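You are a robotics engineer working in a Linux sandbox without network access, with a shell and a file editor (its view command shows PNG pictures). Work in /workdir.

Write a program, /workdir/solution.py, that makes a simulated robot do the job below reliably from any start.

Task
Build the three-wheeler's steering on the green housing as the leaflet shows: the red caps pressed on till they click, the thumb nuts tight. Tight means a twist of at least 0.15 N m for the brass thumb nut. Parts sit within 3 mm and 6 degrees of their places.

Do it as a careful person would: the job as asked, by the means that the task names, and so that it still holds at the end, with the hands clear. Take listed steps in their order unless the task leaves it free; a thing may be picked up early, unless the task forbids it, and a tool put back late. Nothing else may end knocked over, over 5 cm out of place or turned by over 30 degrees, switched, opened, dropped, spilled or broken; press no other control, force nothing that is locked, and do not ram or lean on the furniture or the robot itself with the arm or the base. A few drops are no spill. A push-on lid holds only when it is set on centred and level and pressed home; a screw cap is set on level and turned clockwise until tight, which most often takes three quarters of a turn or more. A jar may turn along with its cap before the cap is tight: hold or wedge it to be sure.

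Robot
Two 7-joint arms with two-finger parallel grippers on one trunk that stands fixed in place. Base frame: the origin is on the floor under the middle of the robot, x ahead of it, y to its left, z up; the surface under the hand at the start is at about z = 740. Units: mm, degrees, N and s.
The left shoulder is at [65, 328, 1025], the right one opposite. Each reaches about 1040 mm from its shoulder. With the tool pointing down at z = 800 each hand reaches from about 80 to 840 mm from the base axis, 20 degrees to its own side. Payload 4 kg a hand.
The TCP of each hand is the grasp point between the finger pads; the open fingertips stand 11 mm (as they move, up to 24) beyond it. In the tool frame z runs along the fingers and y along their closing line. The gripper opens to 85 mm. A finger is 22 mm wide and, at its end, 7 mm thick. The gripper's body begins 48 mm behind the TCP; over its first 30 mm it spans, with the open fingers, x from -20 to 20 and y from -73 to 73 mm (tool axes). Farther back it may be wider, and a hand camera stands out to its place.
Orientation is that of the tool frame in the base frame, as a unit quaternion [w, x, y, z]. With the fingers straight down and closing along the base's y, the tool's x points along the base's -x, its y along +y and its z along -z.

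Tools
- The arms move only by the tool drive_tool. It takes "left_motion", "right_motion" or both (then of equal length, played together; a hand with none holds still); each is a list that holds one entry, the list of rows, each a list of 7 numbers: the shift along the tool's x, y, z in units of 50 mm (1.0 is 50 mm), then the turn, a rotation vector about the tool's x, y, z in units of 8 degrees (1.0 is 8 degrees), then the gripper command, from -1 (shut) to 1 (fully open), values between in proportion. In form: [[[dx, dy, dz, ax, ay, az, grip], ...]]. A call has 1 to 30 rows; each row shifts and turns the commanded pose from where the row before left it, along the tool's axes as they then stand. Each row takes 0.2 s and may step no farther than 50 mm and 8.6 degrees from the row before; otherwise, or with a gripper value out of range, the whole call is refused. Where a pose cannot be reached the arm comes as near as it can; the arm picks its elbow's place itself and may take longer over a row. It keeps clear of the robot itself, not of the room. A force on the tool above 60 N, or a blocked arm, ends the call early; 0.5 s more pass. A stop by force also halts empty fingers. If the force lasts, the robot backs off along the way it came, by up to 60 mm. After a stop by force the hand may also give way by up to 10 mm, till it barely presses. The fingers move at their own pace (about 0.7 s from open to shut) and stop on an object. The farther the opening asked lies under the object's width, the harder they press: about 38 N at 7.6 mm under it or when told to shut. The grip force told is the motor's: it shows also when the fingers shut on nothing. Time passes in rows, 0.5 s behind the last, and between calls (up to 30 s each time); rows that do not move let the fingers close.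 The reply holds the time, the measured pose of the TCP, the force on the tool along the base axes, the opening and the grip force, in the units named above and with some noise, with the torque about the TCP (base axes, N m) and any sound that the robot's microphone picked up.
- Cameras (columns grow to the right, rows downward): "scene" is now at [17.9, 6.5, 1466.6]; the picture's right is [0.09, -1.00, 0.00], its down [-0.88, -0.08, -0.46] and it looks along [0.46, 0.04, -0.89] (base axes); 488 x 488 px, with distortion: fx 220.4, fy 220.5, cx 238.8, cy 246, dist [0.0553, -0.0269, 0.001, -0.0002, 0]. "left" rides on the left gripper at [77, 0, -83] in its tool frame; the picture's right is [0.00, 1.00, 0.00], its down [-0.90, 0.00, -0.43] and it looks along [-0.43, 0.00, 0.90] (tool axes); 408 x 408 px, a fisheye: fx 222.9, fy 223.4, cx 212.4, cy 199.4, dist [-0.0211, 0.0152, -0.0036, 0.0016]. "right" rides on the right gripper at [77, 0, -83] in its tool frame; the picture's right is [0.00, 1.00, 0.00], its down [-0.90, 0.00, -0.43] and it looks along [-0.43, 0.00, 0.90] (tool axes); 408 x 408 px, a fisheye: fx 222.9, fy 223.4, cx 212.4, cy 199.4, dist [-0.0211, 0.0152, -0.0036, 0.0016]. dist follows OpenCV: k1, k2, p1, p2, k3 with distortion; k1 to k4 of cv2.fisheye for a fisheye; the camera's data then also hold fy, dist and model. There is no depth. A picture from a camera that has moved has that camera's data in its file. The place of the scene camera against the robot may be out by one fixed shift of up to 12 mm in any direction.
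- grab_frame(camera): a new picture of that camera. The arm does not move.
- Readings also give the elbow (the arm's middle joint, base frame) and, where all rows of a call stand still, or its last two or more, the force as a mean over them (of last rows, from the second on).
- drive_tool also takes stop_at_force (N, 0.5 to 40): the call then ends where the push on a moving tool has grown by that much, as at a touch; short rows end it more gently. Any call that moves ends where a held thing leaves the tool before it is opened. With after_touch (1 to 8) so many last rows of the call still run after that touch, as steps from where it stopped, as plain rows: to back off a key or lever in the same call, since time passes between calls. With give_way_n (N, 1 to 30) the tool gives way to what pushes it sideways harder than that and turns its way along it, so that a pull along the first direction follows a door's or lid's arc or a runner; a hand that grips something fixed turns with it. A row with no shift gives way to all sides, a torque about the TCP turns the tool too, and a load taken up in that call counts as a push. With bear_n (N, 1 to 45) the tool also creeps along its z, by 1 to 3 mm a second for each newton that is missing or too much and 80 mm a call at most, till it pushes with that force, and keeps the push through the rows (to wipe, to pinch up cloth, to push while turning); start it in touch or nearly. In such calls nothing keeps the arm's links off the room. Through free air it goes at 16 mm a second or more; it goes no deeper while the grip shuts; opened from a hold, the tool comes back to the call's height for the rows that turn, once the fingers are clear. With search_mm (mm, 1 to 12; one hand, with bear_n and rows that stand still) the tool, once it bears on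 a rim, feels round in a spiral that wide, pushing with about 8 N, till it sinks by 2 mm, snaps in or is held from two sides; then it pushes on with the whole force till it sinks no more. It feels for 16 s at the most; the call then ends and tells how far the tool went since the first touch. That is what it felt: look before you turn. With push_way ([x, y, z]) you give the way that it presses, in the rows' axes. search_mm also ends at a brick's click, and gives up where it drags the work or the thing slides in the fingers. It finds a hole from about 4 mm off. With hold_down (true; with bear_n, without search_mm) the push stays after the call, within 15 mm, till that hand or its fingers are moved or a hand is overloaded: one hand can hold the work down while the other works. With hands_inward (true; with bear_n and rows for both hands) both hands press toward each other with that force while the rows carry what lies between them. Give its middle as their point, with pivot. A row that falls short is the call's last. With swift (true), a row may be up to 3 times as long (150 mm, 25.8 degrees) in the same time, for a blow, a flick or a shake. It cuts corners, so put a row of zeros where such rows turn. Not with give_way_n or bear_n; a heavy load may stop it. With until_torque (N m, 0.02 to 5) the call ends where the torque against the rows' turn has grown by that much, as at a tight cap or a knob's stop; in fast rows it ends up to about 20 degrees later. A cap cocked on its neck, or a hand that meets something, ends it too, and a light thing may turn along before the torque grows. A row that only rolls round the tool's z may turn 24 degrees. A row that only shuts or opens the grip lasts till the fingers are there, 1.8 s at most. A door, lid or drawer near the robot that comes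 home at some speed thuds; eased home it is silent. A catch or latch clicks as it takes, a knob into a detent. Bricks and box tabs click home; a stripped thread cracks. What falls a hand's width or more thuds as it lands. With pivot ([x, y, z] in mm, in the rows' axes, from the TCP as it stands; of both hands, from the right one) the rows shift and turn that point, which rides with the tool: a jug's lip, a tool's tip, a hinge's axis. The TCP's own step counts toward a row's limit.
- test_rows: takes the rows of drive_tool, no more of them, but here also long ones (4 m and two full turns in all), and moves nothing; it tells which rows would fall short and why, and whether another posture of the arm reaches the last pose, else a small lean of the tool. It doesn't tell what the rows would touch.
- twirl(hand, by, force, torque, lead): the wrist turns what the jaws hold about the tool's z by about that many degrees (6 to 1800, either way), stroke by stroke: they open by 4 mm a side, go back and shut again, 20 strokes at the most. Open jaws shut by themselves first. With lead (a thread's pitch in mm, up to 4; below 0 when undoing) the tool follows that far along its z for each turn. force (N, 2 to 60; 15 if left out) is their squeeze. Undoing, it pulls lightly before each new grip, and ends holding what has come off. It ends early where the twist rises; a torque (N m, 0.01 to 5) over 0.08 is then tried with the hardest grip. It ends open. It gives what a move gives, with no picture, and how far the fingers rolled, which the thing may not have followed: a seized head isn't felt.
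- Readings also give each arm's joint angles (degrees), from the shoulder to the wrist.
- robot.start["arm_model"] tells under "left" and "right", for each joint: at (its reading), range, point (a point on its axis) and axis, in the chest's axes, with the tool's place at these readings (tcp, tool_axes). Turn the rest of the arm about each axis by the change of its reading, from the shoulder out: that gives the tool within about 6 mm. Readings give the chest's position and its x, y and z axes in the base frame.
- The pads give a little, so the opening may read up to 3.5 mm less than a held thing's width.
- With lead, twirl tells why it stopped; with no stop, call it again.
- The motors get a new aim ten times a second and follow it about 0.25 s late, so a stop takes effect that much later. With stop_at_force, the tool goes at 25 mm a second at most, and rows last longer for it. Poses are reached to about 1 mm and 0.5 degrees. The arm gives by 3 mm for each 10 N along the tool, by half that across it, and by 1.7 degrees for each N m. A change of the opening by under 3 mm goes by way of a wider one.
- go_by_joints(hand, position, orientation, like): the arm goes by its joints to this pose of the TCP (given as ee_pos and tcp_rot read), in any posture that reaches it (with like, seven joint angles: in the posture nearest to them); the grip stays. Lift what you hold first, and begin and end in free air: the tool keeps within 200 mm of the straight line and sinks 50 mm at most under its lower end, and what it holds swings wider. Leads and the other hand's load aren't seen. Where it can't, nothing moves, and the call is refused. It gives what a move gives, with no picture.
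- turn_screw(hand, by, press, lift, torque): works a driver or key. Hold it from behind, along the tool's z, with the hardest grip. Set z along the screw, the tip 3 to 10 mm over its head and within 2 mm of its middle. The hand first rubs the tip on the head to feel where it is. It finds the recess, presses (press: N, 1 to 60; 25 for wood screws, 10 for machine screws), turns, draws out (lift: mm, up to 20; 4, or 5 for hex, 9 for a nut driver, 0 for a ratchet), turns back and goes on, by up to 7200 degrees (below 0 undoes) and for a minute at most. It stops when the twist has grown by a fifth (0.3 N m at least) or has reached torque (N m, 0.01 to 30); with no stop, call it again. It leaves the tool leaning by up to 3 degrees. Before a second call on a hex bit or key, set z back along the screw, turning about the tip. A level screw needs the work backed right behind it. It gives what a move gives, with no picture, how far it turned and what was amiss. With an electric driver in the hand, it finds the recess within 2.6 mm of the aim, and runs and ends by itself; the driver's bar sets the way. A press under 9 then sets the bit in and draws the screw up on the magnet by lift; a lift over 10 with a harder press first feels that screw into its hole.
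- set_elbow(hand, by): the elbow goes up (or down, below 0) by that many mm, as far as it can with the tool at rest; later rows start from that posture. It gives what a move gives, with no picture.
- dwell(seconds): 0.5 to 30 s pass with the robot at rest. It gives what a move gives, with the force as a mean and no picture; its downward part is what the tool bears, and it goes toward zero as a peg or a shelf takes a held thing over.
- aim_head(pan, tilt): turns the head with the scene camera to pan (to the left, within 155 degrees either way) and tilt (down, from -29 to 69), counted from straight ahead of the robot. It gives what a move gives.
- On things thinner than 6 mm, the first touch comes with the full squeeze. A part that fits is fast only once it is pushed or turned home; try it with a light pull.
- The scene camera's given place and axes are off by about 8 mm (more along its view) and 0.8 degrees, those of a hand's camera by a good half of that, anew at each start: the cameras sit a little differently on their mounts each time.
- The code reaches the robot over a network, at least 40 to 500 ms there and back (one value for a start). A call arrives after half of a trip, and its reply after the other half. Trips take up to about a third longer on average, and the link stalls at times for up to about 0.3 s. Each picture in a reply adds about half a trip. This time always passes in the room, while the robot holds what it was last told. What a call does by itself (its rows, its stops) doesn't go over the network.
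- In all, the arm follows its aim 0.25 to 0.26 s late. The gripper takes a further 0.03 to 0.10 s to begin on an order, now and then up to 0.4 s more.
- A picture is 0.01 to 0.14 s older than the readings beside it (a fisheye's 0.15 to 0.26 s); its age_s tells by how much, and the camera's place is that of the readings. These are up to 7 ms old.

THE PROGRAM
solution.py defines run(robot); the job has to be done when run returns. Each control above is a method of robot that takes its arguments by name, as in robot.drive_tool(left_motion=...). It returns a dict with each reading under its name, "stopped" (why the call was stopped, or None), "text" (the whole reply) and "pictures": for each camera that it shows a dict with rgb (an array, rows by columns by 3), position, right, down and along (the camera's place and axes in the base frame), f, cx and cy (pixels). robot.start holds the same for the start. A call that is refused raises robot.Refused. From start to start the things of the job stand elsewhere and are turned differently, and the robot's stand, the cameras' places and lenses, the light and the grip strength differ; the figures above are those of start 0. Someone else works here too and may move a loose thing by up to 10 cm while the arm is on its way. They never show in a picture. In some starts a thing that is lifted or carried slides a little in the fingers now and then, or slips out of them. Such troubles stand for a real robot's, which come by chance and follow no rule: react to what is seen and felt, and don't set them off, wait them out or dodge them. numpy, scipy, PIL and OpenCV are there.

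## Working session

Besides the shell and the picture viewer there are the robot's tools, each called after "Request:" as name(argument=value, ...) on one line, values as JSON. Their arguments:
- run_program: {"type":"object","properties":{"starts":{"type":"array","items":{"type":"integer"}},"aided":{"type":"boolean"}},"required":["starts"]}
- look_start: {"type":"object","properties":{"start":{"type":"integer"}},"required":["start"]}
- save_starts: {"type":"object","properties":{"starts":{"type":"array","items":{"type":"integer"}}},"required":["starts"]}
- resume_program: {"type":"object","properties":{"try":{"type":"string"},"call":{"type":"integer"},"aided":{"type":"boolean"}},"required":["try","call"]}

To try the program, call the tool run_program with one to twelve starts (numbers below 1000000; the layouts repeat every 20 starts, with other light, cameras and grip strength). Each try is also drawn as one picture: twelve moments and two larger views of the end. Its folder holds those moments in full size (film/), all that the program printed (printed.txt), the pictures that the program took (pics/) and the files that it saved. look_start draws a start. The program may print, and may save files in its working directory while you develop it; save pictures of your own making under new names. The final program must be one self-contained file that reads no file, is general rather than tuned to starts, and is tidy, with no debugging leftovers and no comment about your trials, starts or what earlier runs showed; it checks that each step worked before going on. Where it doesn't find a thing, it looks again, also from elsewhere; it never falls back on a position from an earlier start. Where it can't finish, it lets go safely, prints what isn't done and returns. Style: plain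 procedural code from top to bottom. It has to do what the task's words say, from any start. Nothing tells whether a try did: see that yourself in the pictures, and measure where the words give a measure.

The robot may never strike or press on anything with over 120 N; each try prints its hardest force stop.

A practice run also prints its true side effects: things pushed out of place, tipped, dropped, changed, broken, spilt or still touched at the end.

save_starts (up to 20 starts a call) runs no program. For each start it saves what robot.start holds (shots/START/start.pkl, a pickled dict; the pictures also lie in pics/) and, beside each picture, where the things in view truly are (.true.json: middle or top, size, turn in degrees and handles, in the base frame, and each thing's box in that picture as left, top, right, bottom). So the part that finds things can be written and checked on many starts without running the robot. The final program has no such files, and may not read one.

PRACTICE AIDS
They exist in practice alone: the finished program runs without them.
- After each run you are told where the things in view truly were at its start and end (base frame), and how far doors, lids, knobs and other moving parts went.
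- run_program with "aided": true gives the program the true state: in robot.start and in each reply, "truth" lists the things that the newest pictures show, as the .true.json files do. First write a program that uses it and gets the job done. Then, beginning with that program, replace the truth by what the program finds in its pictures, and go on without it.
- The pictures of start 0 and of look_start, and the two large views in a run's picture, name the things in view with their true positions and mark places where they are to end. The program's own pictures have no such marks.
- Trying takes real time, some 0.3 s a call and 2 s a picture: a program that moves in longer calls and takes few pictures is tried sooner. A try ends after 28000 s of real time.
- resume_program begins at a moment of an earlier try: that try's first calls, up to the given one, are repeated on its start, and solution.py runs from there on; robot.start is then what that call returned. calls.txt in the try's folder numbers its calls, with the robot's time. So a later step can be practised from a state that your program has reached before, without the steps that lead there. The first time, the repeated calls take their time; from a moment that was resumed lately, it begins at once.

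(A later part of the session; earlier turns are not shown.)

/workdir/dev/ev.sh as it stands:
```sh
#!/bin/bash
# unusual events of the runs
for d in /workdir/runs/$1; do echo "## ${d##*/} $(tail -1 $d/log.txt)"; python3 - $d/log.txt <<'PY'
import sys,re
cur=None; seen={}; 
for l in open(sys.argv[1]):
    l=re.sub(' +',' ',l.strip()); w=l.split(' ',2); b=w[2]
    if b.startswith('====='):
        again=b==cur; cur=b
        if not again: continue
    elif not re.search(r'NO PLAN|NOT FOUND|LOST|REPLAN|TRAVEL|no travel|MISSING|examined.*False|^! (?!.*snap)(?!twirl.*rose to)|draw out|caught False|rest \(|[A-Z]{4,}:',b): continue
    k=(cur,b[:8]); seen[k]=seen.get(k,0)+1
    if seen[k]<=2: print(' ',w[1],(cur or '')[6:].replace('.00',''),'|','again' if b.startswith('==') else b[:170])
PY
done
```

Request:
run_program(starts=[195,197,201,203,207,208,211,214,220,229,230,232])

```text
start 195: the program ran to its end; ended at 1639 s after 608 calls; force stops 0; side effects: none; picture: runs/041_start195/film.png
truly, at the start (base frame, mm): white nylon bush middle [516.0, 231.0, 762.0], turned -90.0 degrees; pink wheel knuckle middle [746.0, 395.0, 777.0], turned -96.0 degrees; yellow return block middle [589.0, 369.0, 760.0], turned -141.0 degrees; white nylon bush middle [516.0, -159.0, 762.0], turned -90.0 degrees; pink wheel knuckle middle [702.0, -301.0, 782.0], turned 101.0 degrees; yellow return block middle [498.0, -375.0, 748.0], turned 9.0 degrees; silver track rod middle [726.0, 141.0, 772.0], turned -90.0 degrees; blue clamp plate middle [726.0, -69.0, 766.0], turned -90.0 degrees; orange reflector middle [759.0, -191.0, 766.0], turned -177.0 degrees; red push-on cap middle [516.0, 291.0, 766.0], turned 90.0 degrees; brass thumb nut middle [516.0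, 351.0, 766.0], turned 90.0 degrees; red push-on cap middle [516.0, -219.0, 766.0], turned 90.0 degrees; brass thumb nut middle [516.0, -279.0, 766.0], turned 90.0 degrees; green steering housing middle [587.0, 36.0, 811.0], turned -90.0 degrees; steering board middle [616.0, 36.0, 776.0], turned -90.0 degrees; teal t-shirt middle [726.0, -488.0, 775.0], its own corners (two of the hem, then the upper outer ends) [[731.0, -407.0, 742.0], [749.0, -483.0, 741.0], [628.0, -504.0, 741.0], [799.0, -427.0, 743.0]], the middle of its top edge [674.0, -580.0, 742.0], 17% lying open
truly, at the end (base frame, mm): pink wheel knuckle middle [581.0, 129.0, 807.0], turned -89.0 degrees; yellow return block middle [536.0, 54.0, 800.0], turned -89.0 degrees; pink wheel knuckle middle [583.0, -56.0, 807.0], turned -88.0 degrees; yellow return block middle [536.0, 18.0, 800.0], turned 90.0 degrees; silver track rod middle [536.0, 35.0, 813.0], turned -90.0 degrees; blue clamp plate middle [586.0, 37.0, 825.0], turned -90.0 degrees; orange reflector middle [508.0, 35.0, 806.0], turned -90.0 degrees; red push-on cap middle [535.0, 104.0, 821.0], turned 102.0 degrees; brass thumb nut middle [586.0, 68.0, 835.0], turned 45.0 degrees; red push-on cap middle [536.0, -34.0, 821.0], turned 169.0 degrees; brass thumb nut middle [586.0, 4.0, 835.0], turned 86.0 degrees; green steering housing middle [587.0, 36.0, 811.0], turned -90.0 degrees; red towel middle [425.0, -709.0, 759.0], its own corners [[329.0, -760.0, 758.0], [354.0, -628.0, 743.0], [364.0, -631.0, 758.0], [449.0, -780.0, 781.0]], 29% lying open
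The steering is built.

start 197: the program ran to its end; ended at 1412 s after 583 calls; force stops 0; side effects: none; picture: runs/041_start197/film.png
truly, at the start (base frame, mm): white nylon bush middle [566.0, 281.0, 762.0], turned -90.0 degrees; pink wheel knuckle middle [665.0, 295.0, 782.0], turned 83.0 degrees; yellow return block middle [498.0, 29.0, 748.0], turned -91.0 degrees; white nylon bush middle [566.0, -109.0, 762.0], turned -90.0 degrees; pink wheel knuckle middle [685.0, -103.0, 782.0], turned -118.0 degrees; yellow return block middle [544.0, -313.0, 748.0], turned 160.0 degrees; silver track rod middle [786.0, 168.0, 772.0], turned -76.0 degrees; blue clamp plate middle [776.0, -19.0, 766.0], turned -90.0 degrees; orange reflector middle [832.0, -197.0, 754.0], turned 75.0 degrees; red push-on cap middle [566.0, 341.0, 766.0], turned 90.0 degrees; brass thumb nut middle [566.0, 401.0, 766.0], turned 90.0 degrees; red push-on cap middle [566.0, -169.0, 766.0], turned 90.0 degrees; brass thumb nut middle [566.0, -229.0, 766.0], turned 90.0 degrees; green steering housing middle [637.0, 86.0, 811.0], turned -90.0 degrees; steering board middle [666.0, 86.0, 776.0], turned -90.0 degrees
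truly, at the end (base frame, mm): pink wheel knuckle middle [632.0, 179.0, 807.0], turned -90.0 degrees; yellow return block middle [586.0, 104.0, 800.0], turned -89.0 degrees; pink wheel knuckle middle [633.0, -6.0, 807.0], turned -89.0 degrees; yellow return block middle [586.0, 67.0, 800.0], turned -89.0 degrees; silver track rod middle [586.0, 86.0, 813.0], turned -90.0 degrees; blue clamp plate middle [636.0, 87.0, 825.0], turned -90.0 degrees; orange reflector middle [558.0, 85.0, 806.0], turned 90.0 degrees; red push-on cap middle [585.0, 154.0, 821.0], turned 98.0 degrees; brass thumb nut middle [636.0, 118.0, 835.0], turned 61.0 degrees; red push-on cap middle [587.0, 17.0, 821.0], turned 164.0 degrees; brass thumb nut middle [636.0, 54.0, 835.0], turned 69.0 degrees; red towel middle [475.0, -659.0, 759.0], its own corners [[379.0, -710.0, 758.0], [404.0, -578.0, 743.0], [414.0, -581.0, 758.0], [499.0, -730.0, 781.0]], 29% lying open; green steering housing middle [638.0, 86.0, 811.0], turned -89.0 degrees
The steering is built.

start 201: the program ran to its end; ended at 2096 s after 777 calls; force stops 0; side effects: none; picture: runs/041_start201/film.png
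truly, at the start (base frame, mm): white nylon bush middle [616.0, 231.0, 762.0], turned -90.0 degrees; pink wheel knuckle middle [560.0, 181.0, 777.0], turned -11.0 degrees; yellow return block middle [637.0, -68.0, 760.0], turned -149.0 degrees; white nylon bush middle [616.0, -159.0, 762.0], turned -90.0 degrees; pink wheel knuckle middle [701.0, -277.0, 782.0], turned 12.0 degrees; yellow return block middle [518.0, -259.0, 748.0], turned -56.0 degrees; silver track rod middle [826.0, 141.0, 772.0], turned -90.0 degrees; blue clamp plate middle [826.0, -69.0, 766.0], turned -90.0 degrees; orange reflector middle [700.0, -178.0, 766.0], turned -179.0 degrees; red push-on cap middle [616.0, 291.0, 766.0], turned 90.0 degrees; brass thumb nut middle [616.0, 351.0, 766.0], turned 90.0 degrees; red push-on cap middle [616.0, -219.0, 766.0], turned 90.0 degrees; brass thumb nut middle [616.0, -279.0, 766.0], turned 90.0 degrees; green steering housing middle [687.0, 36.0, 811.0], turned -90.0 degrees
truly, at the end (base frame, mm): white nylon bush middle [686.0, 104.0, 794.0], turned -83.0 degrees; pink wheel knuckle middle [682.0, 129.0, 807.0], turned -90.0 degrees; yellow return block middle [636.0, 55.0, 800.0], turned 90.0 degrees; pink wheel knuckle middle [683.0, -56.0, 807.0], turned -89.0 degrees; yellow return block middle [637.0, 19.0, 800.0], turned 90.0 degrees; silver track rod middle [636.0, 37.0, 813.0], turned -90.0 degrees; blue clamp plate middle [687.0, 36.0, 825.0], turned -90.0 degrees; orange reflector middle [609.0, 37.0, 806.0], turned -89.0 degrees; red push-on cap middle [636.0, 105.0, 821.0], turned 95.0 degrees; brass thumb nut middle [686.0, 69.0, 835.0], turned 70.0 degrees; red push-on cap middle [636.0, -32.0, 821.0], turned 176.0 degrees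; brass thumb nut middle [686.0, 5.0, 835.0], turned 65.0 degrees
The steering is built.

start 203: the program ran to its end; ended at 1837 s after 781 calls; force stops 0; side effects: none; picture: runs/041_start203/film.png
truly, at the start (base frame, mm): white nylon bush middle [516.0, 281.0, 762.0], turned -90.0 degrees; pink wheel knuckle middle [742.0, 431.0, 777.0], turned -180.0 degrees; yellow return block middle [672.0, 143.0, 760.0], turned 32.0 degrees; white nylon bush middle [516.0, -109.0, 762.0], turned -90.0 degrees; pink wheel knuckle middle [658.0, -205.0, 782.0], turned -63.0 degrees; yellow return block middle [658.0, 23.0, 760.0], turned -99.0 degrees; silver track rod middle [726.0, 191.0, 772.0], turned -90.0 degrees; blue clamp plate middle [726.0, -19.0, 766.0], turned -90.0 degrees; orange reflector middle [478.0, 110.0, 766.0], turned -92.0 degrees; red push-on cap middle [516.0, 341.0, 766.0], turned 90.0 degrees; brass thumb nut middle [516.0, 401.0, 766.0], turned 90.0 degrees; red push-on cap middle [516.0, -169.0, 766.0], turned 90.0 degrees; brass thumb nut middle [516.0, -229.0, 766.0], turned 90.0 degrees; green steering housing middle [588.0, 86.0, 811.0], turned -90.0 degrees; steering board middle [616.0, 86.0, 776.0], turned -90.0 degrees
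truly, at the end (base frame, mm): pink wheel knuckle middle [582.0, 179.0, 807.0], turned -90.0 degrees; yellow return block middle [536.0, 105.0, 800.0], turned 90.0 degrees; pink wheel knuckle middle [583.0, -6.0, 807.0], turned -90.0 degrees; yellow return block middle [536.0, 68.0, 800.0], turned -90.0 degrees; silver track rod middle [536.0, 87.0, 813.0], turned -90.0 degrees; blue clamp plate middle [586.0, 86.0, 825.0], turned -90.0 degrees; orange reflector middle [508.0, 86.0, 806.0], turned 90.0 degrees; red push-on cap middle [536.0, 155.0, 821.0], turned 97.0 degrees; brass thumb nut middle [586.0, 119.0, 835.0], turned 71.0 degrees; red push-on cap middle [536.0, 18.0, 821.0], turned 167.0 degrees; brass thumb nut middle [586.0, 55.0, 835.0], turned 66.0 degrees; green steering housing middle [587.0, 87.0, 811.0], turned -90.0 degrees; red towel middle [425.0, -659.0, 759.0], its own corners [[329.0, -710.0, 758.0], [354.0, -578.0, 743.0], [364.0, -581.0, 758.0], [449.0, -731.0, 781.0]], 29% lying open; steering board middle [616.0, 86.0, 776.0], turned -90.0 degrees
The steering is built.

start 207: the program ran to its end; ended at 1414 s after 572 calls; force stops 0; side effects: none; picture: runs/041_start207/film.png
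truly, at the start (base frame, mm): white nylon bush middle [516.0, 231.0, 762.0], turned -90.0 degrees; pink wheel knuckle middle [629.0, 496.0, 770.0], turned 145.0 degrees; yellow return block middle [707.0, 255.0, 760.0], turned 13.0 degrees; white nylon bush middle [516.0, -159.0, 762.0], turned -90.0 degrees; pink wheel knuckle middle [711.0, -316.0, 782.0], turned 73.0 degrees; yellow return block middle [637.0, -137.0, 760.0], turned -45.0 degrees; silver track rod middle [726.0, 141.0, 772.0], turned -90.0 degrees; blue clamp plate middle [726.0, -69.0, 766.0], turned -90.0 degrees; orange reflector middle [428.0, -280.0, 754.0], turned 7.0 degrees; red push-on cap middle [516.0, 291.0, 766.0], turned 90.0 degrees; brass thumb nut middle [516.0, 351.0, 766.0], turned 90.0 degrees; red push-on cap middle [516.0, -219.0, 766.0], turned 90.0 degrees; brass thumb nut middle [516.0, -279.0, 766.0], turned 90.0 degrees; green steering housing middle [587.0, 36.0, 811.0], turned -90.0 degrees; steering board middle [616.0, 36.0, 776.0], turned -90.0 degrees
truly, at the end (base frame, mm): pink wheel knuckle middle [581.0, 129.0, 807.0], turned -89.0 degrees; yellow return block middle [536.0, 54.0, 800.0], turned -89.0 degrees; pink wheel knuckle middle [584.0, -56.0, 807.0], turned -89.0 degrees; yellow return block middle [536.0, 17.0, 800.0], turned -89.0 degrees; silver track rod middle [536.0, 35.0, 813.0], turned -89.0 degrees; blue clamp plate middle [586.0, 36.0, 825.0], turned -89.0 degrees; orange reflector middle [509.0, 35.0, 806.0], turned -89.0 degrees; red push-on cap middle [535.0, 104.0, 821.0], turned 109.0 degrees; brass thumb nut middle [586.0, 68.0, 835.0], turned 64.0 degrees; red push-on cap middle [537.0, -34.0, 821.0], turned 161.0 degrees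; brass thumb nut middle [586.0, 4.0, 835.0], turned 37.0 degrees; green steering housing middle [588.0, 36.0, 811.0], turned -89.0 degrees; red towel middle [425.0, -709.0, 759.0], its own corners [[329.0, -760.0, 758.0], [354.0, -628.0, 743.0], [364.0, -631.0, 758.0], [449.0, -780.0, 781.0]], 29% lying open
The steering is built.

start 208: the program ran to its end; ended at 2876 s after 1323 calls; force stops 0; side effects: none; picture: runs/041_start208/film.png
truly, at the start (base frame, mm): white nylon bush middle [516.0, 281.0, 762.0], turned -90.0 degrees; pink wheel knuckle middle [646.0, 302.0, 782.0], turned -11.0 degrees; yellow return block middle [724.0, 446.0, 760.0], turned 115.0 degrees; white nylon bush middle [516.0, -109.0, 762.0], turned -90.0 degrees; pink wheel knuckle middle [768.0, -277.0, 776.0], turned 39.0 degrees; yellow return block middle [653.0, -28.0, 760.0], turned -16.0 degrees; silver track rod middle [727.0, 211.0, 770.0], turned 66.0 degrees; blue clamp plate middle [726.0, -19.0, 766.0], turned -90.0 degrees; orange reflector middle [497.0, 8.0, 766.0], turned -170.0 degrees; red push-on cap middle [516.0, 341.0, 766.0], turned 90.0 degrees; brass thumb nut middle [516.0, 401.0, 766.0], turned 90.0 degrees; red push-on cap middle [516.0, -169.0, 766.0], turned 90.0 degrees; brass thumb nut middle [516.0, -229.0, 766.0], turned 90.0 degrees; green steering housing middle [588.0, 86.0, 811.0], turned -90.0 degrees; steering board middle [616.0, 86.0, 776.0], turned -90.0 degrees
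truly, at the end (base frame, mm): pink wheel knuckle middle [586.0, 177.0, 811.0], turned -92.0 degrees; yellow return block middle [537.0, 104.0, 802.0], turned 88.0 degrees; pink wheel knuckle middle [580.0, -8.0, 811.0], turned -93.0 degrees; yellow return block middle [536.0, 68.0, 802.0], turned 88.0 degrees; silver track rod middle [536.0, 87.0, 814.0], turned 88.0 degrees; blue clamp plate middle [585.0, 84.0, 829.0], turned -92.0 degrees; orange reflector middle [509.0, 87.0, 806.0], turned -92.0 degrees; red push-on cap middle [538.0, 155.0, 823.0], turned 94.0 degrees; brass thumb nut middle [586.0, 116.0, 839.0], turned 67.0 degrees; red push-on cap middle [534.0, 19.0, 823.0], turned 169.0 degrees; brass thumb nut middle [584.0, 52.0, 839.0], turned 69.0 degrees; green steering housing middle [588.0, 84.0, 816.0], turned -92.0 degrees; red towel middle [425.0, -659.0, 759.0], its own corners [[329.0, -710.0, 758.0], [354.0, -578.0, 743.0], [364.0, -581.0, 758.0], [449.0, -731.0, 781.0]], 29% lying open; steering board middle [616.0, 88.0, 776.0], turned -90.0 degrees
The steering is built.

start 211: the program ran to its end; ended at 1470 s after 617 calls; force stops 0; side effects: none; picture: runs/041_start211/film.png
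truly, at the start (base frame, mm): white nylon bush middle [516.0, 231.0, 762.0], turned -90.0 degrees; pink wheel knuckle middle [763.0, 343.0, 781.0], turned -78.0 degrees; yellow return block middle [661.0, 308.0, 760.0], turned 162.0 degrees; white nylon bush middle [516.0, -159.0, 762.0], turned -90.0 degrees; pink wheel knuckle middle [376.0, -50.0, 770.0], turned 7.0 degrees; yellow return block middle [580.0, -343.0, 760.0], turned -177.0 degrees; silver track rod middle [650.0, 201.0, 769.0], turned -39.0 degrees; blue clamp plate middle [726.0, -69.0, 766.0], turned -90.0 degrees; orange reflector middle [517.0, -370.0, 743.0], turned 125.0 degrees; red push-on cap middle [516.0, 291.0, 766.0], turned 90.0 degrees; brass thumb nut middle [516.0, 351.0, 766.0], turned 90.0 degrees; red push-on cap middle [516.0, -219.0, 766.0], turned 90.0 degrees; brass thumb nut middle [516.0, -279.0, 766.0], turned 90.0 degrees; green steering housing middle [588.0, 36.0, 811.0], turned -90.0 degrees; steering board middle [616.0, 36.0, 776.0], turned -90.0 degrees
truly, at the end (base frame, mm): pink wheel knuckle middle [582.0, 128.0, 807.0], turned -89.0 degrees; yellow return block middle [536.0, 53.0, 800.0], turned 90.0 degrees; pink wheel knuckle middle [583.0, -57.0, 807.0], turned -88.0 degrees; yellow return block middle [536.0, 17.0, 800.0], turned -90.0 degrees; silver track rod middle [536.0, 35.0, 813.0], turned -90.0 degrees; blue clamp plate middle [586.0, 36.0, 825.0], turned -90.0 degrees; orange reflector middle [508.0, 35.0, 806.0], turned -90.0 degrees; red push-on cap middle [536.0, 103.0, 821.0], turned 107.0 degrees; brass thumb nut middle [586.0, 68.0, 835.0], turned 43.0 degrees; red push-on cap middle [536.0, -34.0, 821.0], turned 174.0 degrees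; brass thumb nut middle [586.0, 4.0, 835.0], turned 43.0 degrees; green steering housing middle [587.0, 36.0, 811.0], turned -90.0 degrees; red towel middle [425.0, -709.0, 759.0], its own corners [[329.0, -760.0, 758.0], [354.0, -628.0, 743.0], [364.0, -631.0, 758.0], [449.0, -781.0, 781.0]], 29% lying open
The steering is built.

start 214: the program ran to its end; ended at 1493 s after 629 calls; force stops 0; side effects: none; picture: runs/041_start214/film.png
truly, at the start (base frame, mm): white nylon bush middle [516.0, 181.0, 762.0], turned -90.0 degrees; pink wheel knuckle middle [744.0, 341.0, 777.0], turned -180.0 degrees; yellow return block middle [435.0, -84.0, 748.0], turned -8.0 degrees; white nylon bush middle [516.0, -209.0, 762.0], turned -90.0 degrees; pink wheel knuckle middle [649.0, -263.0, 793.0], turned 178.0 degrees; silver track rod middle [726.0, 91.0, 772.0], turned -90.0 degrees; blue clamp plate middle [726.0, -119.0, 766.0], turned -90.0 degrees; orange reflector middle [790.0, -317.0, 754.0], turned -2.0 degrees; red push-on cap middle [516.0, 241.0, 766.0], turned 90.0 degrees; brass thumb nut middle [516.0, 301.0, 766.0], turned 90.0 degrees; red push-on cap middle [516.0, -269.0, 766.0], turned 90.0 degrees; brass thumb nut middle [516.0, -329.0, 766.0], turned 90.0 degrees; green steering housing middle [588.0, -14.0, 811.0], turned -90.0 degrees; steering board middle [616.0, -14.0, 776.0], turned -90.0 degrees
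truly, at the end (base frame, mm): pink wheel knuckle middle [583.0, 79.0, 807.0], turned -91.0 degrees; yellow return block middle [537.0, 5.0, 800.0], turned -91.0 degrees; pink wheel knuckle middle [582.0, -106.0, 807.0], turned -90.0 degrees; yellow return block middle [536.0, -31.0, 800.0], turned 89.0 degrees; silver track rod middle [536.0, -13.0, 813.0], turned -91.0 degrees; blue clamp plate middle [586.0, -14.0, 825.0], turned -91.0 degrees; orange reflector middle [509.0, -13.0, 806.0], turned 89.0 degrees; red push-on cap middle [537.0, 56.0, 821.0], turned 106.0 degrees; brass thumb nut middle [586.0, 18.0, 835.0], turned 71.0 degrees; red push-on cap middle [535.0, -82.0, 821.0], turned 167.0 degrees; brass thumb nut middle [586.0, -46.0, 835.0], turned 66.0 degrees
The steering is built.

start 220: the program ran to its end; ended at 2336 s after 1053 calls; force stops 0; side effects: none; picture: runs/041_start220/film.png
truly, at the start (base frame, mm): white nylon bush middle [566.0, 331.0, 762.0], turned -90.0 degrees; pink wheel knuckle middle [792.0, 595.0, 770.0], turned -103.0 degrees; yellow return block middle [847.0, 374.0, 748.0], turned -150.0 degrees; white nylon bush middle [566.0, -59.0, 762.0], turned -90.0 degrees; pink wheel knuckle middle [496.0, -316.0, 772.0], turned 120.0 degrees; yellow return block middle [709.0, 6.0, 760.0], turned 58.0 degrees; silver track rod middle [683.0, 276.0, 769.0], turned -13.0 degrees; blue clamp plate middle [776.0, 31.0, 766.0], turned -90.0 degrees; orange reflector middle [725.0, 72.0, 766.0], turned -179.0 degrees; red push-on cap middle [566.0, 391.0, 766.0], turned 90.0 degrees; brass thumb nut middle [566.0, 451.0, 766.0], turned 90.0 degrees; red push-on cap middle [566.0, -119.0,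 766.0], turned 90.0 degrees; brass thumb nut middle [566.0, -179.0, 766.0], turned 90.0 degrees; green steering housing middle [638.0, 136.0, 811.0], turned -90.0 degrees; steering board middle [666.0, 136.0, 776.0], turned -90.0 degrees
truly, at the end (base frame, mm): pink wheel knuckle middle [634.0, 229.0, 807.0], turned -92.0 degrees; yellow return block middle [586.0, 155.0, 800.0], turned -91.0 degrees; pink wheel knuckle middle [631.0, 44.0, 807.0], turned -91.0 degrees; yellow return block middle [586.0, 119.0, 800.0], turned 90.0 degrees; silver track rod middle [586.0, 137.0, 813.0], turned 89.0 degrees; blue clamp plate middle [636.0, 137.0, 825.0], turned -90.0 degrees; orange reflector middle [558.0, 136.0, 806.0], turned 89.0 degrees; red push-on cap middle [587.0, 206.0, 821.0], turned 94.0 degrees; brass thumb nut middle [636.0, 168.0, 835.0], turned -166.0 degrees; red push-on cap middle [585.0, 68.0, 821.0], turned 136.0 degrees; brass thumb nut middle [636.0, 104.0, 835.0], turned 62.0 degrees; red towel middle [475.0, -609.0, 759.0], its own corners [[379.0, -660.0, 758.0], [404.0, -528.0, 743.0], [414.0, -531.0, 758.0], [499.0, -681.0, 781.0]], 29% lying open; green steering housing middle [637.0, 136.0, 811.0], turned -91.0 degrees
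The steering is built.

start 229: the program ran to its end; ended at 1587 s after 682 calls; force stops 0; side effects: none; picture: runs/041_start229/film.png
truly, at the start (base frame, mm): white nylon bush middle [516.0, 131.0, 762.0], turned -90.0 degrees; pink wheel knuckle middle [574.0, 444.0, 770.0], turned -13.0 degrees; yellow return block middle [449.0, 195.0, 748.0], turned -7.0 degrees; white nylon bush middle [516.0, -259.0, 762.0], turned -90.0 degrees; pink wheel knuckle middle [727.0, -389.0, 782.0], turned -168.0 degrees; yellow return block middle [565.0, -233.0, 760.0], turned 47.0 degrees; silver track rod middle [658.0, 139.0, 769.0], turned 166.0 degrees; blue clamp plate middle [726.0, -169.0, 766.0], turned -90.0 degrees; orange reflector middle [648.0, -142.0, 766.0], turned 71.0 degrees; red push-on cap middle [516.0, 191.0, 766.0], turned 90.0 degrees; brass thumb nut middle [516.0, 251.0, 766.0], turned 90.0 degrees; red push-on cap middle [516.0, -319.0, 766.0], turned 90.0 degrees; brass thumb nut middle [516.0, -379.0, 766.0], turned 90.0 degrees; green steering housing middle [588.0, -64.0, 811.0], turned -90.0 degrees; steering board middle [616.0, -64.0, 776.0], turned -90.0 degrees
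truly, at the end (base frame, mm): pink wheel knuckle middle [582.0, 29.0, 807.0], turned -90.0 degrees; yellow return block middle [536.0, -46.0, 800.0], turned -90.0 degrees; pink wheel knuckle middle [583.0, -156.0, 807.0], turned -89.0 degrees; yellow return block middle [536.0, -83.0, 800.0], turned 90.0 degrees; silver track rod middle [536.0, -64.0, 813.0], turned 90.0 degrees; blue clamp plate middle [585.0, -63.0, 825.0], turned -90.0 degrees; orange reflector middle [508.0, -65.0, 806.0], turned 91.0 degrees; red push-on cap middle [535.0, 5.0, 821.0], turned 116.0 degrees; brass thumb nut middle [586.0, -32.0, 835.0], turned 67.0 degrees; red push-on cap middle [536.0, -133.0, 821.0], turned 166.0 degrees; brass thumb nut middle [586.0, -96.0, 835.0], turned 22.0 degrees; green steering housing middle [587.0, -64.0, 811.0], turned -90.0 degrees
The steering is built.

start 230: the program ran to its end; ended at 1804 s after 684 calls; force stops 0; side effects: none; picture: runs/041_start230/film.png
truly, at the start (base frame, mm): white nylon bush middle [516.0, 231.0, 762.0], turned -90.0 degrees; pink wheel knuckle middle [457.0, 245.0, 777.0], turned -2.0 degrees; yellow return block middle [635.0, 147.0, 760.0], turned 95.0 degrees; white nylon bush middle [516.0, -159.0, 762.0], turned -90.0 degrees; pink wheel knuckle middle [835.0, -224.0, 770.0], turned -5.0 degrees; yellow return block middle [452.0, -12.0, 748.0], turned 79.0 degrees; silver track rod middle [708.0, 219.0, 770.0], turned -84.0 degrees; blue clamp plate middle [726.0, -69.0, 766.0], turned -90.0 degrees; orange reflector middle [668.0, 80.0, 766.0], turned -14.0 degrees; red push-on cap middle [516.0, 291.0, 766.0], turned 90.0 degrees; brass thumb nut middle [516.0, 351.0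, 766.0], turned 90.0 degrees; red push-on cap middle [516.0, -219.0, 766.0], turned 90.0 degrees; brass thumb nut middle [516.0, -279.0, 766.0], turned 90.0 degrees; green steering housing middle [588.0, 36.0, 811.0], turned -90.0 degrees; steering board middle [616.0, 36.0, 776.0], turned -90.0 degrees
truly, at the end (base frame, mm): pink wheel knuckle middle [584.0, 129.0, 807.0], turned -91.0 degrees; yellow return block middle [536.0, 55.0, 800.0], turned 89.0 degrees; pink wheel knuckle middle [582.0, -56.0, 807.0], turned -90.0 degrees; yellow return block middle [535.0, 18.0, 800.0], turned -91.0 degrees; silver track rod middle [536.0, 37.0, 813.0], turned -91.0 degrees; blue clamp plate middle [586.0, 35.0, 825.0], turned -91.0 degrees; orange reflector middle [508.0, 37.0, 806.0], turned 89.0 degrees; red push-on cap middle [537.0, 106.0, 821.0], turned 96.0 degrees; brass thumb nut middle [586.0, 68.0, 835.0], turned 69.0 degrees; red push-on cap middle [535.0, -32.0, 821.0], turned 152.0 degrees; brass thumb nut middle [586.0, 4.0, 835.0], turned 63.0 degrees; green steering housing middle [588.0, 36.0, 811.0], turned -91.0 degrees; red towel middle [425.0, -709.0, 759.0], its own corners [[329.0, -760.0, 758.0], [354.0, -628.0, 743.0], [364.0, -631.0, 758.0], [449.0, -781.0, 781.0]], 29% lying open
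The steering is built.

start 232: the program ran to its end; ended at 1648 s after 656 calls; force stops 0; side effects: none; picture: runs/041_start232/film.png
truly, at the start (base frame, mm): white nylon bush middle [516.0, 181.0, 762.0], turned -90.0 degrees; pink wheel knuckle middle [616.0, 159.0, 782.0], turned -57.0 degrees; yellow return block middle [509.0, 357.0, 760.0], turned 4.0 degrees; white nylon bush middle [516.0, -209.0, 762.0], turned -90.0 degrees; pink wheel knuckle middle [881.0, -252.0, 770.0], turned -32.0 degrees; yellow return block middle [678.0, -94.0, 760.0], turned -179.0 degrees; silver track rod middle [689.0, 339.0, 769.0], turned -124.0 degrees; blue clamp plate middle [726.0, -119.0, 766.0], turned -90.0 degrees; orange reflector middle [611.0, -320.0, 766.0], turned 178.0 degrees; red push-on cap middle [516.0, 241.0, 766.0], turned 90.0 degrees; brass thumb nut middle [516.0, 301.0, 766.0], turned 90.0 degrees; red push-on cap middle [516.0, -269.0, 766.0], turned 90.0 degrees; brass thumb nut middle [516.0, -329.0, 766.0], turned 90.0 degrees; green steering housing middle [588.0, -14.0, 811.0], turned -90.0 degrees; steering board middle [616.0, -14.0, 776.0], turned -90.0 degrees
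truly, at the end (base frame, mm): pink wheel knuckle middle [582.0, 79.0, 807.0], turned -90.0 degrees; yellow return block middle [536.0, 4.0, 800.0], turned -90.0 degrees; pink wheel knuckle middle [583.0, -106.0, 807.0], turned -89.0 degrees; yellow return block middle [535.0, -32.0, 800.0], turned -90.0 degrees; silver track rod middle [536.0, -14.0, 813.0], turned -90.0 degrees; blue clamp plate middle [586.0, -13.0, 825.0], turned -90.0 degrees; orange reflector middle [508.0, -14.0, 806.0], turned 90.0 degrees; red push-on cap middle [535.0, 55.0, 821.0], turned 114.0 degrees; brass thumb nut middle [586.0, 18.0, 835.0], turned 80.0 degrees; red push-on cap middle [536.0, -83.0, 821.0], turned 173.0 degrees; brass thumb nut middle [586.0, -46.0, 835.0], turned 66.0 degrees
The steering is built.
```

```bash
cd /workdir; dev/ev.sh '041*' | grep -v "| again\|MOVE\|HOUSING: 0.7" | cut -c1-220 | head -120
```

```text
## 041_start195  1639.0 #608 END cpu 44.81
## 041_start197  1411.6 #583 END cpu 46.21
## 041_start201  2095.9 #777 END cpu 67.57
  #68 reflector 0 | ! drive_tool [] stopped in row 10 (right hand): the held thing left the tool; the commanded pose is now th [0.1, 0.2, 0.0] [0.2, 1.5, 0.4]
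  #68 reflector 0 | TRAVEL FAILED [-77. 0.5 63.2] [-0. 0. -1.] 130.72 51.44 [ 21.1 57.9 3.1 46.4 -2.4 75.9 -28.2] [33.5 58.8 0. 45.8 0.4 76.1 33.3]
  #68 reflector 0 | LOST
  #542 plate 0 | REPLAN True (3.90 False)
  #580 plate 0 | ! drive_tool [] stopped in row 6 (left hand): the held thing left the tool; the commanded pose is now the [-1.2, 0.2, -0.2] [-0.3, 0.8, -0.1]
  #580 plate 0 | LOST
## 041_start203  1837.1 #781 END cpu 62.69
  #72 reflector 0 | REPLAN True (3.40 False)
  #315 knuckle 68 | SLID: [-1.2 -0.3 -7.8 0.2 -0. 0.2]
  #522 cap -68 | caught False
  #651 nut 32 | ASTRAY: [ 3.9 -3.1 -7.6 0.4 0.2 0.2] 28 [ 12.8 0.4 -16.2 116.8 0.4 63.1 46.2] time: 1278.2
  #651 nut 32 | TRAVEL FAILED [-246.2 -426.1 208. ] [-0. 0. -1.] 9.09 0.46 [ 12.8 0.4 -16.2 116.8 0.4 63.1 46.2] [ -2. -0.4 -0. 116.1 0. 64.4 48. ]
## 041_start207  1414.2 #572 END cpu 44.31
  #71 reflector 0 | SLID: [-0.1 -0.2 -6.2 0.1 -1.1 -0.3]
## 041_start208  2875.5 #1323 END cpu 83.52
  #69 reflector 0 | draw out [-10. 0. 0.]
  #302 knuckle -68 | SLID: [-16.6 -7.1 -21.2 -7.4 4. 2.3]
  #315 knuckle -68 | HOUSING: 0.14 0.14 [-5.6 7.5 0. 0. 0. -9.4]
  #315 knuckle -68 | HOUSING: 0.14 0.19 [-5.8 7.3 -1.2 -2.8 1.4 -8.5]
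  #347 knuckle -68 | RESEAT: inf left [64.5 0. 10.1] [-48. -90.4 -7. 17. 1.2 -0.2]
  #347 knuckle -68 | RESEAT: inf left [64.5 0. 10.1] [-48. -90.4 -7. 17. 1.2 -0.2]
  #588 knuckle -68 | DOUBT: knuckle True
  #599 rod 0 | HOUSING: 0.53 0.53 [1.3 0.9 0. 0. 0. 0.5]
  #599 rod 0 | HOUSING: 0.53 0.84 [ 0.6 1.1 4.4 -0.2 -3. 0.6]
  #599 rod 0 | RESEAT: 8.25 left [66. 0. 7.] [ 0.6 1.1 4.4 -0.2 -3. 0.6]
  #616 rod 0 | RESEAT: 8.25 left [66. 0. 7.] [-0.7 -1. 5.7 -0. -0.3 0.3]
  #708 cap 68 | HOUSING: 0.55 0.56 [ 0.6 0.5 0. 0. 0. -0.3]
  #708 cap 68 | HOUSING: 0.55 0.86 [-0. 0.6 4.2 -0.1 -3.2 -0.3]
  #708 cap 68 | RESEAT: 8.26 left [66. 0. 7.] [-0. 0.6 4.2 -0.1 -3.2 -0.3]
  #730 cap 68 | RESEAT: 8.25 left [66. 0. 7.] [ 0.4 -0.9 4.2 0. -3.1 0.4]
  #825 cap -68 | HOUSING: 0.56 0.56 [ 0.2 0.3 0. 0. 0. -0.1]
  #825 cap -68 | HOUSING: 0.56 0.86 [-0.4 0.3 4.1 -0.2 -3.3 -0.1]
  #825 cap -68 | RESEAT: 8.26 left [66. 0. 7.] [-0.4 0.3 4.1 -0.2 -3.3 -0.1]
  #850 cap -68 | RESEAT: 8.25 left [66. 0. 7.] [ 0.1 -0.2 4. -0.2 -3.2 0.2]
  #942 plate 0 | HOUSING: 0.51 0.51 [ 0.5 -0. 0. 0. 0. -0.2]
  #942 plate 0 | HOUSING: 0.51 0.82 [-0.3 0.1 4.1 0. -3.3 -0.3]
  #942 plate 0 | RESEAT: 8.26 left [66. 0. 7.] [-0.3 0.1 4.1 0. -3.3 -0.3]
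  #965 plate 0 | RESEAT: 8.25 left [66. 0. 7.] [-0.5 0.2 4.1 -0. -3.2 -0.2]
  #1062 nut 32 | HOUSING: 0.56 0.56 [ 0.2 -0.6 0. 0. 0. -0. ]
  #1062 nut 32 | HOUSING: 0.56 0.83 [-0.3 -0.5 3.9 0. -3.2 0.1]
  #1062 nut 32 | RESEAT: 8.25 left [66. 0. 7.] [-0.3 -0.5 3.9 0. -3.2 0.1]
  #1086 nut 32 | RESEAT: 8.25 left [66. 0. 7.] [-0.4 0.1 3.8 0. -3.1 -0. ]
  #1191 nut -32 | HOUSING: 0.51 0.51 [1.2 1.3 0. 0. 0. 1.2]
  #1191 nut -32 | HOUSING: 0.51 0.81 [ 0.8 1.6 4.5 -0.2 -2.8 1.5]
  #1191 nut -32 | RESEAT: 8.25 left [66. 0. 7.] [ 0.8 1.6 4.5 -0.2 -2.8 1.5]
  #1214 nut -32 | RESEAT: 8.25 left [66. 0. 7.] [-0.5 0.1 4. 0.3 -3. -0. ]
  #1254 nut -32 | ASTRAY: [-3.9 -2. -8.6 0.5 -0.1 0. ] 11 [-45.9 35.5 11.4 86.8 18.7 51.2 -78.2] time: 2583.6
  #1254 nut -32 | TRAVEL FAILED [-23.4 -13.5 133.6] [ 0.3 0.2 -0.9] 9.63 0.53 [-45.9 35.5 11.4 86.8 18.7 51.2 -78.2] [-38.4 34.8 -0. 85.7 26.2 53.9 -83.1]
## 041_start211  1470.4 #617 END cpu 44.08
  #333 knuckle -68 | REPLAN False (0.00 True)
## 041_start214  1493.3 #629 END cpu 43.63
## 041_start220  2335.9 #1053 END cpu 92.69
  #363 knuckle 68 | REPLAN False (5.06 False)
  #409 knuckle 68 | SLID: [ 3.9 -0.2 -11.8 0.1 -6.9 -0.3]
  #508 knuckle -68 | DOUBT: knuckle True
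  #716 nut 32 | LOST
  #778 nut 32 | examined nut [-0.9 32.8 44.7] False
  #788 nut 32 | SEARCH: left overview []
  #799 nut 32 | SEARCH: right overview []
  #862 nut 32 | REPLAN True (10.74 False)
## 041_start229  1587.0 #682 END cpu 48.24
## 041_start230  1804.2 #684 END cpu 53.86
  #294 knuckle 68 | SLID: [ 0.1 0.1 -5.2 0.1 -1.4 -0.2]
  #338 knuckle -68 | draw out [-5. -8.7 0. ]
## 041_start232  1647.9 #656 END cpu 49.55
  #296 knuckle -68 | draw out [-17.5 -30.3 0. ]
```

```bash
cd /workdir; cat dev/L.sh; cat dev/ev.sh; wc -l src/*; grep -h wallroom runs/041*/log.txt | head; grep -c "was blocked" runs/041*/log.txt
```

```text
L () 
{ 
    awk -v a=$2 -v b=$3 '{n=substr($2,2)+0} n>=a&&n<=b' runs/$1/log.txt | sed 's/  */ /g' | cut -d' ' -f3- | cut -c1-${4:-200}
}
#!/bin/bash
# unusual events of the runs
for d in /workdir/runs/$1; do echo "## ${d##*/} $(tail -1 $d/log.txt)"; python3 - $d/log.txt <<'PY'
import sys,re
cur=None; seen={}; 
for l in open(sys.argv[1]):
    l=re.sub(' +',' ',l.strip()); w=l.split(' ',2); b=w[2]
    if b.startswith('====='):
        again=b==cur; cur=b
        if not again: continue
    elif not re.search(r'NO PLAN|NOT FOUND|LOST|REPLAN|TRAVEL|no travel|MISSING|examined.*False|^! (?!.*snap)(?!twirl.*rose to)|draw out|caught False|rest \(|[A-Z]{4,}:',b): continue
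    k=(cur,b[:8]); seen[k]=seen.get(k,0)+1
    if seen[k]<=2: print(' ',w[1],(cur or '')[6:].replace('.00',''),'|','again' if b.startswith('==') else b[:170])
PY
done
   228 src/p1_shapes.py
   194 src/p2_parts.py
   247 src/p3_motion.py
   330 src/p4_vision.py
   319 src/p5_find.py
   278 src/p6_plan.py
   462 src/p7_handle.py
   168 src/p8_job.py
  2226 total
  484.9 #258 wallroom 124.23 drive_tool
  489.1 #261 wallroom 120.56 drive_tool
  590.3 #323 wallroom 118.76 drive_tool
  595.4 #326 wallroom 115.11 drive_tool
  598.2 #328 wallroom 112.73 drive_tool
  599.9 #330 wallroom 119.64 drive_tool
runs/041_start195/log.txt:0
runs/041_start197/log.txt:0
runs/041_start201/log.txt:0
runs/041_start203/log.txt:0
runs/041_start207/log.txt:0
runs/041_start208/log.txt:0
runs/041_start211/log.txt:0
runs/041_start214/log.txt:0
runs/041_start220/log.txt:0
runs/041_start229/log.txt:0
runs/041_start230/log.txt:0
runs/041_start232/log.txt:0
```

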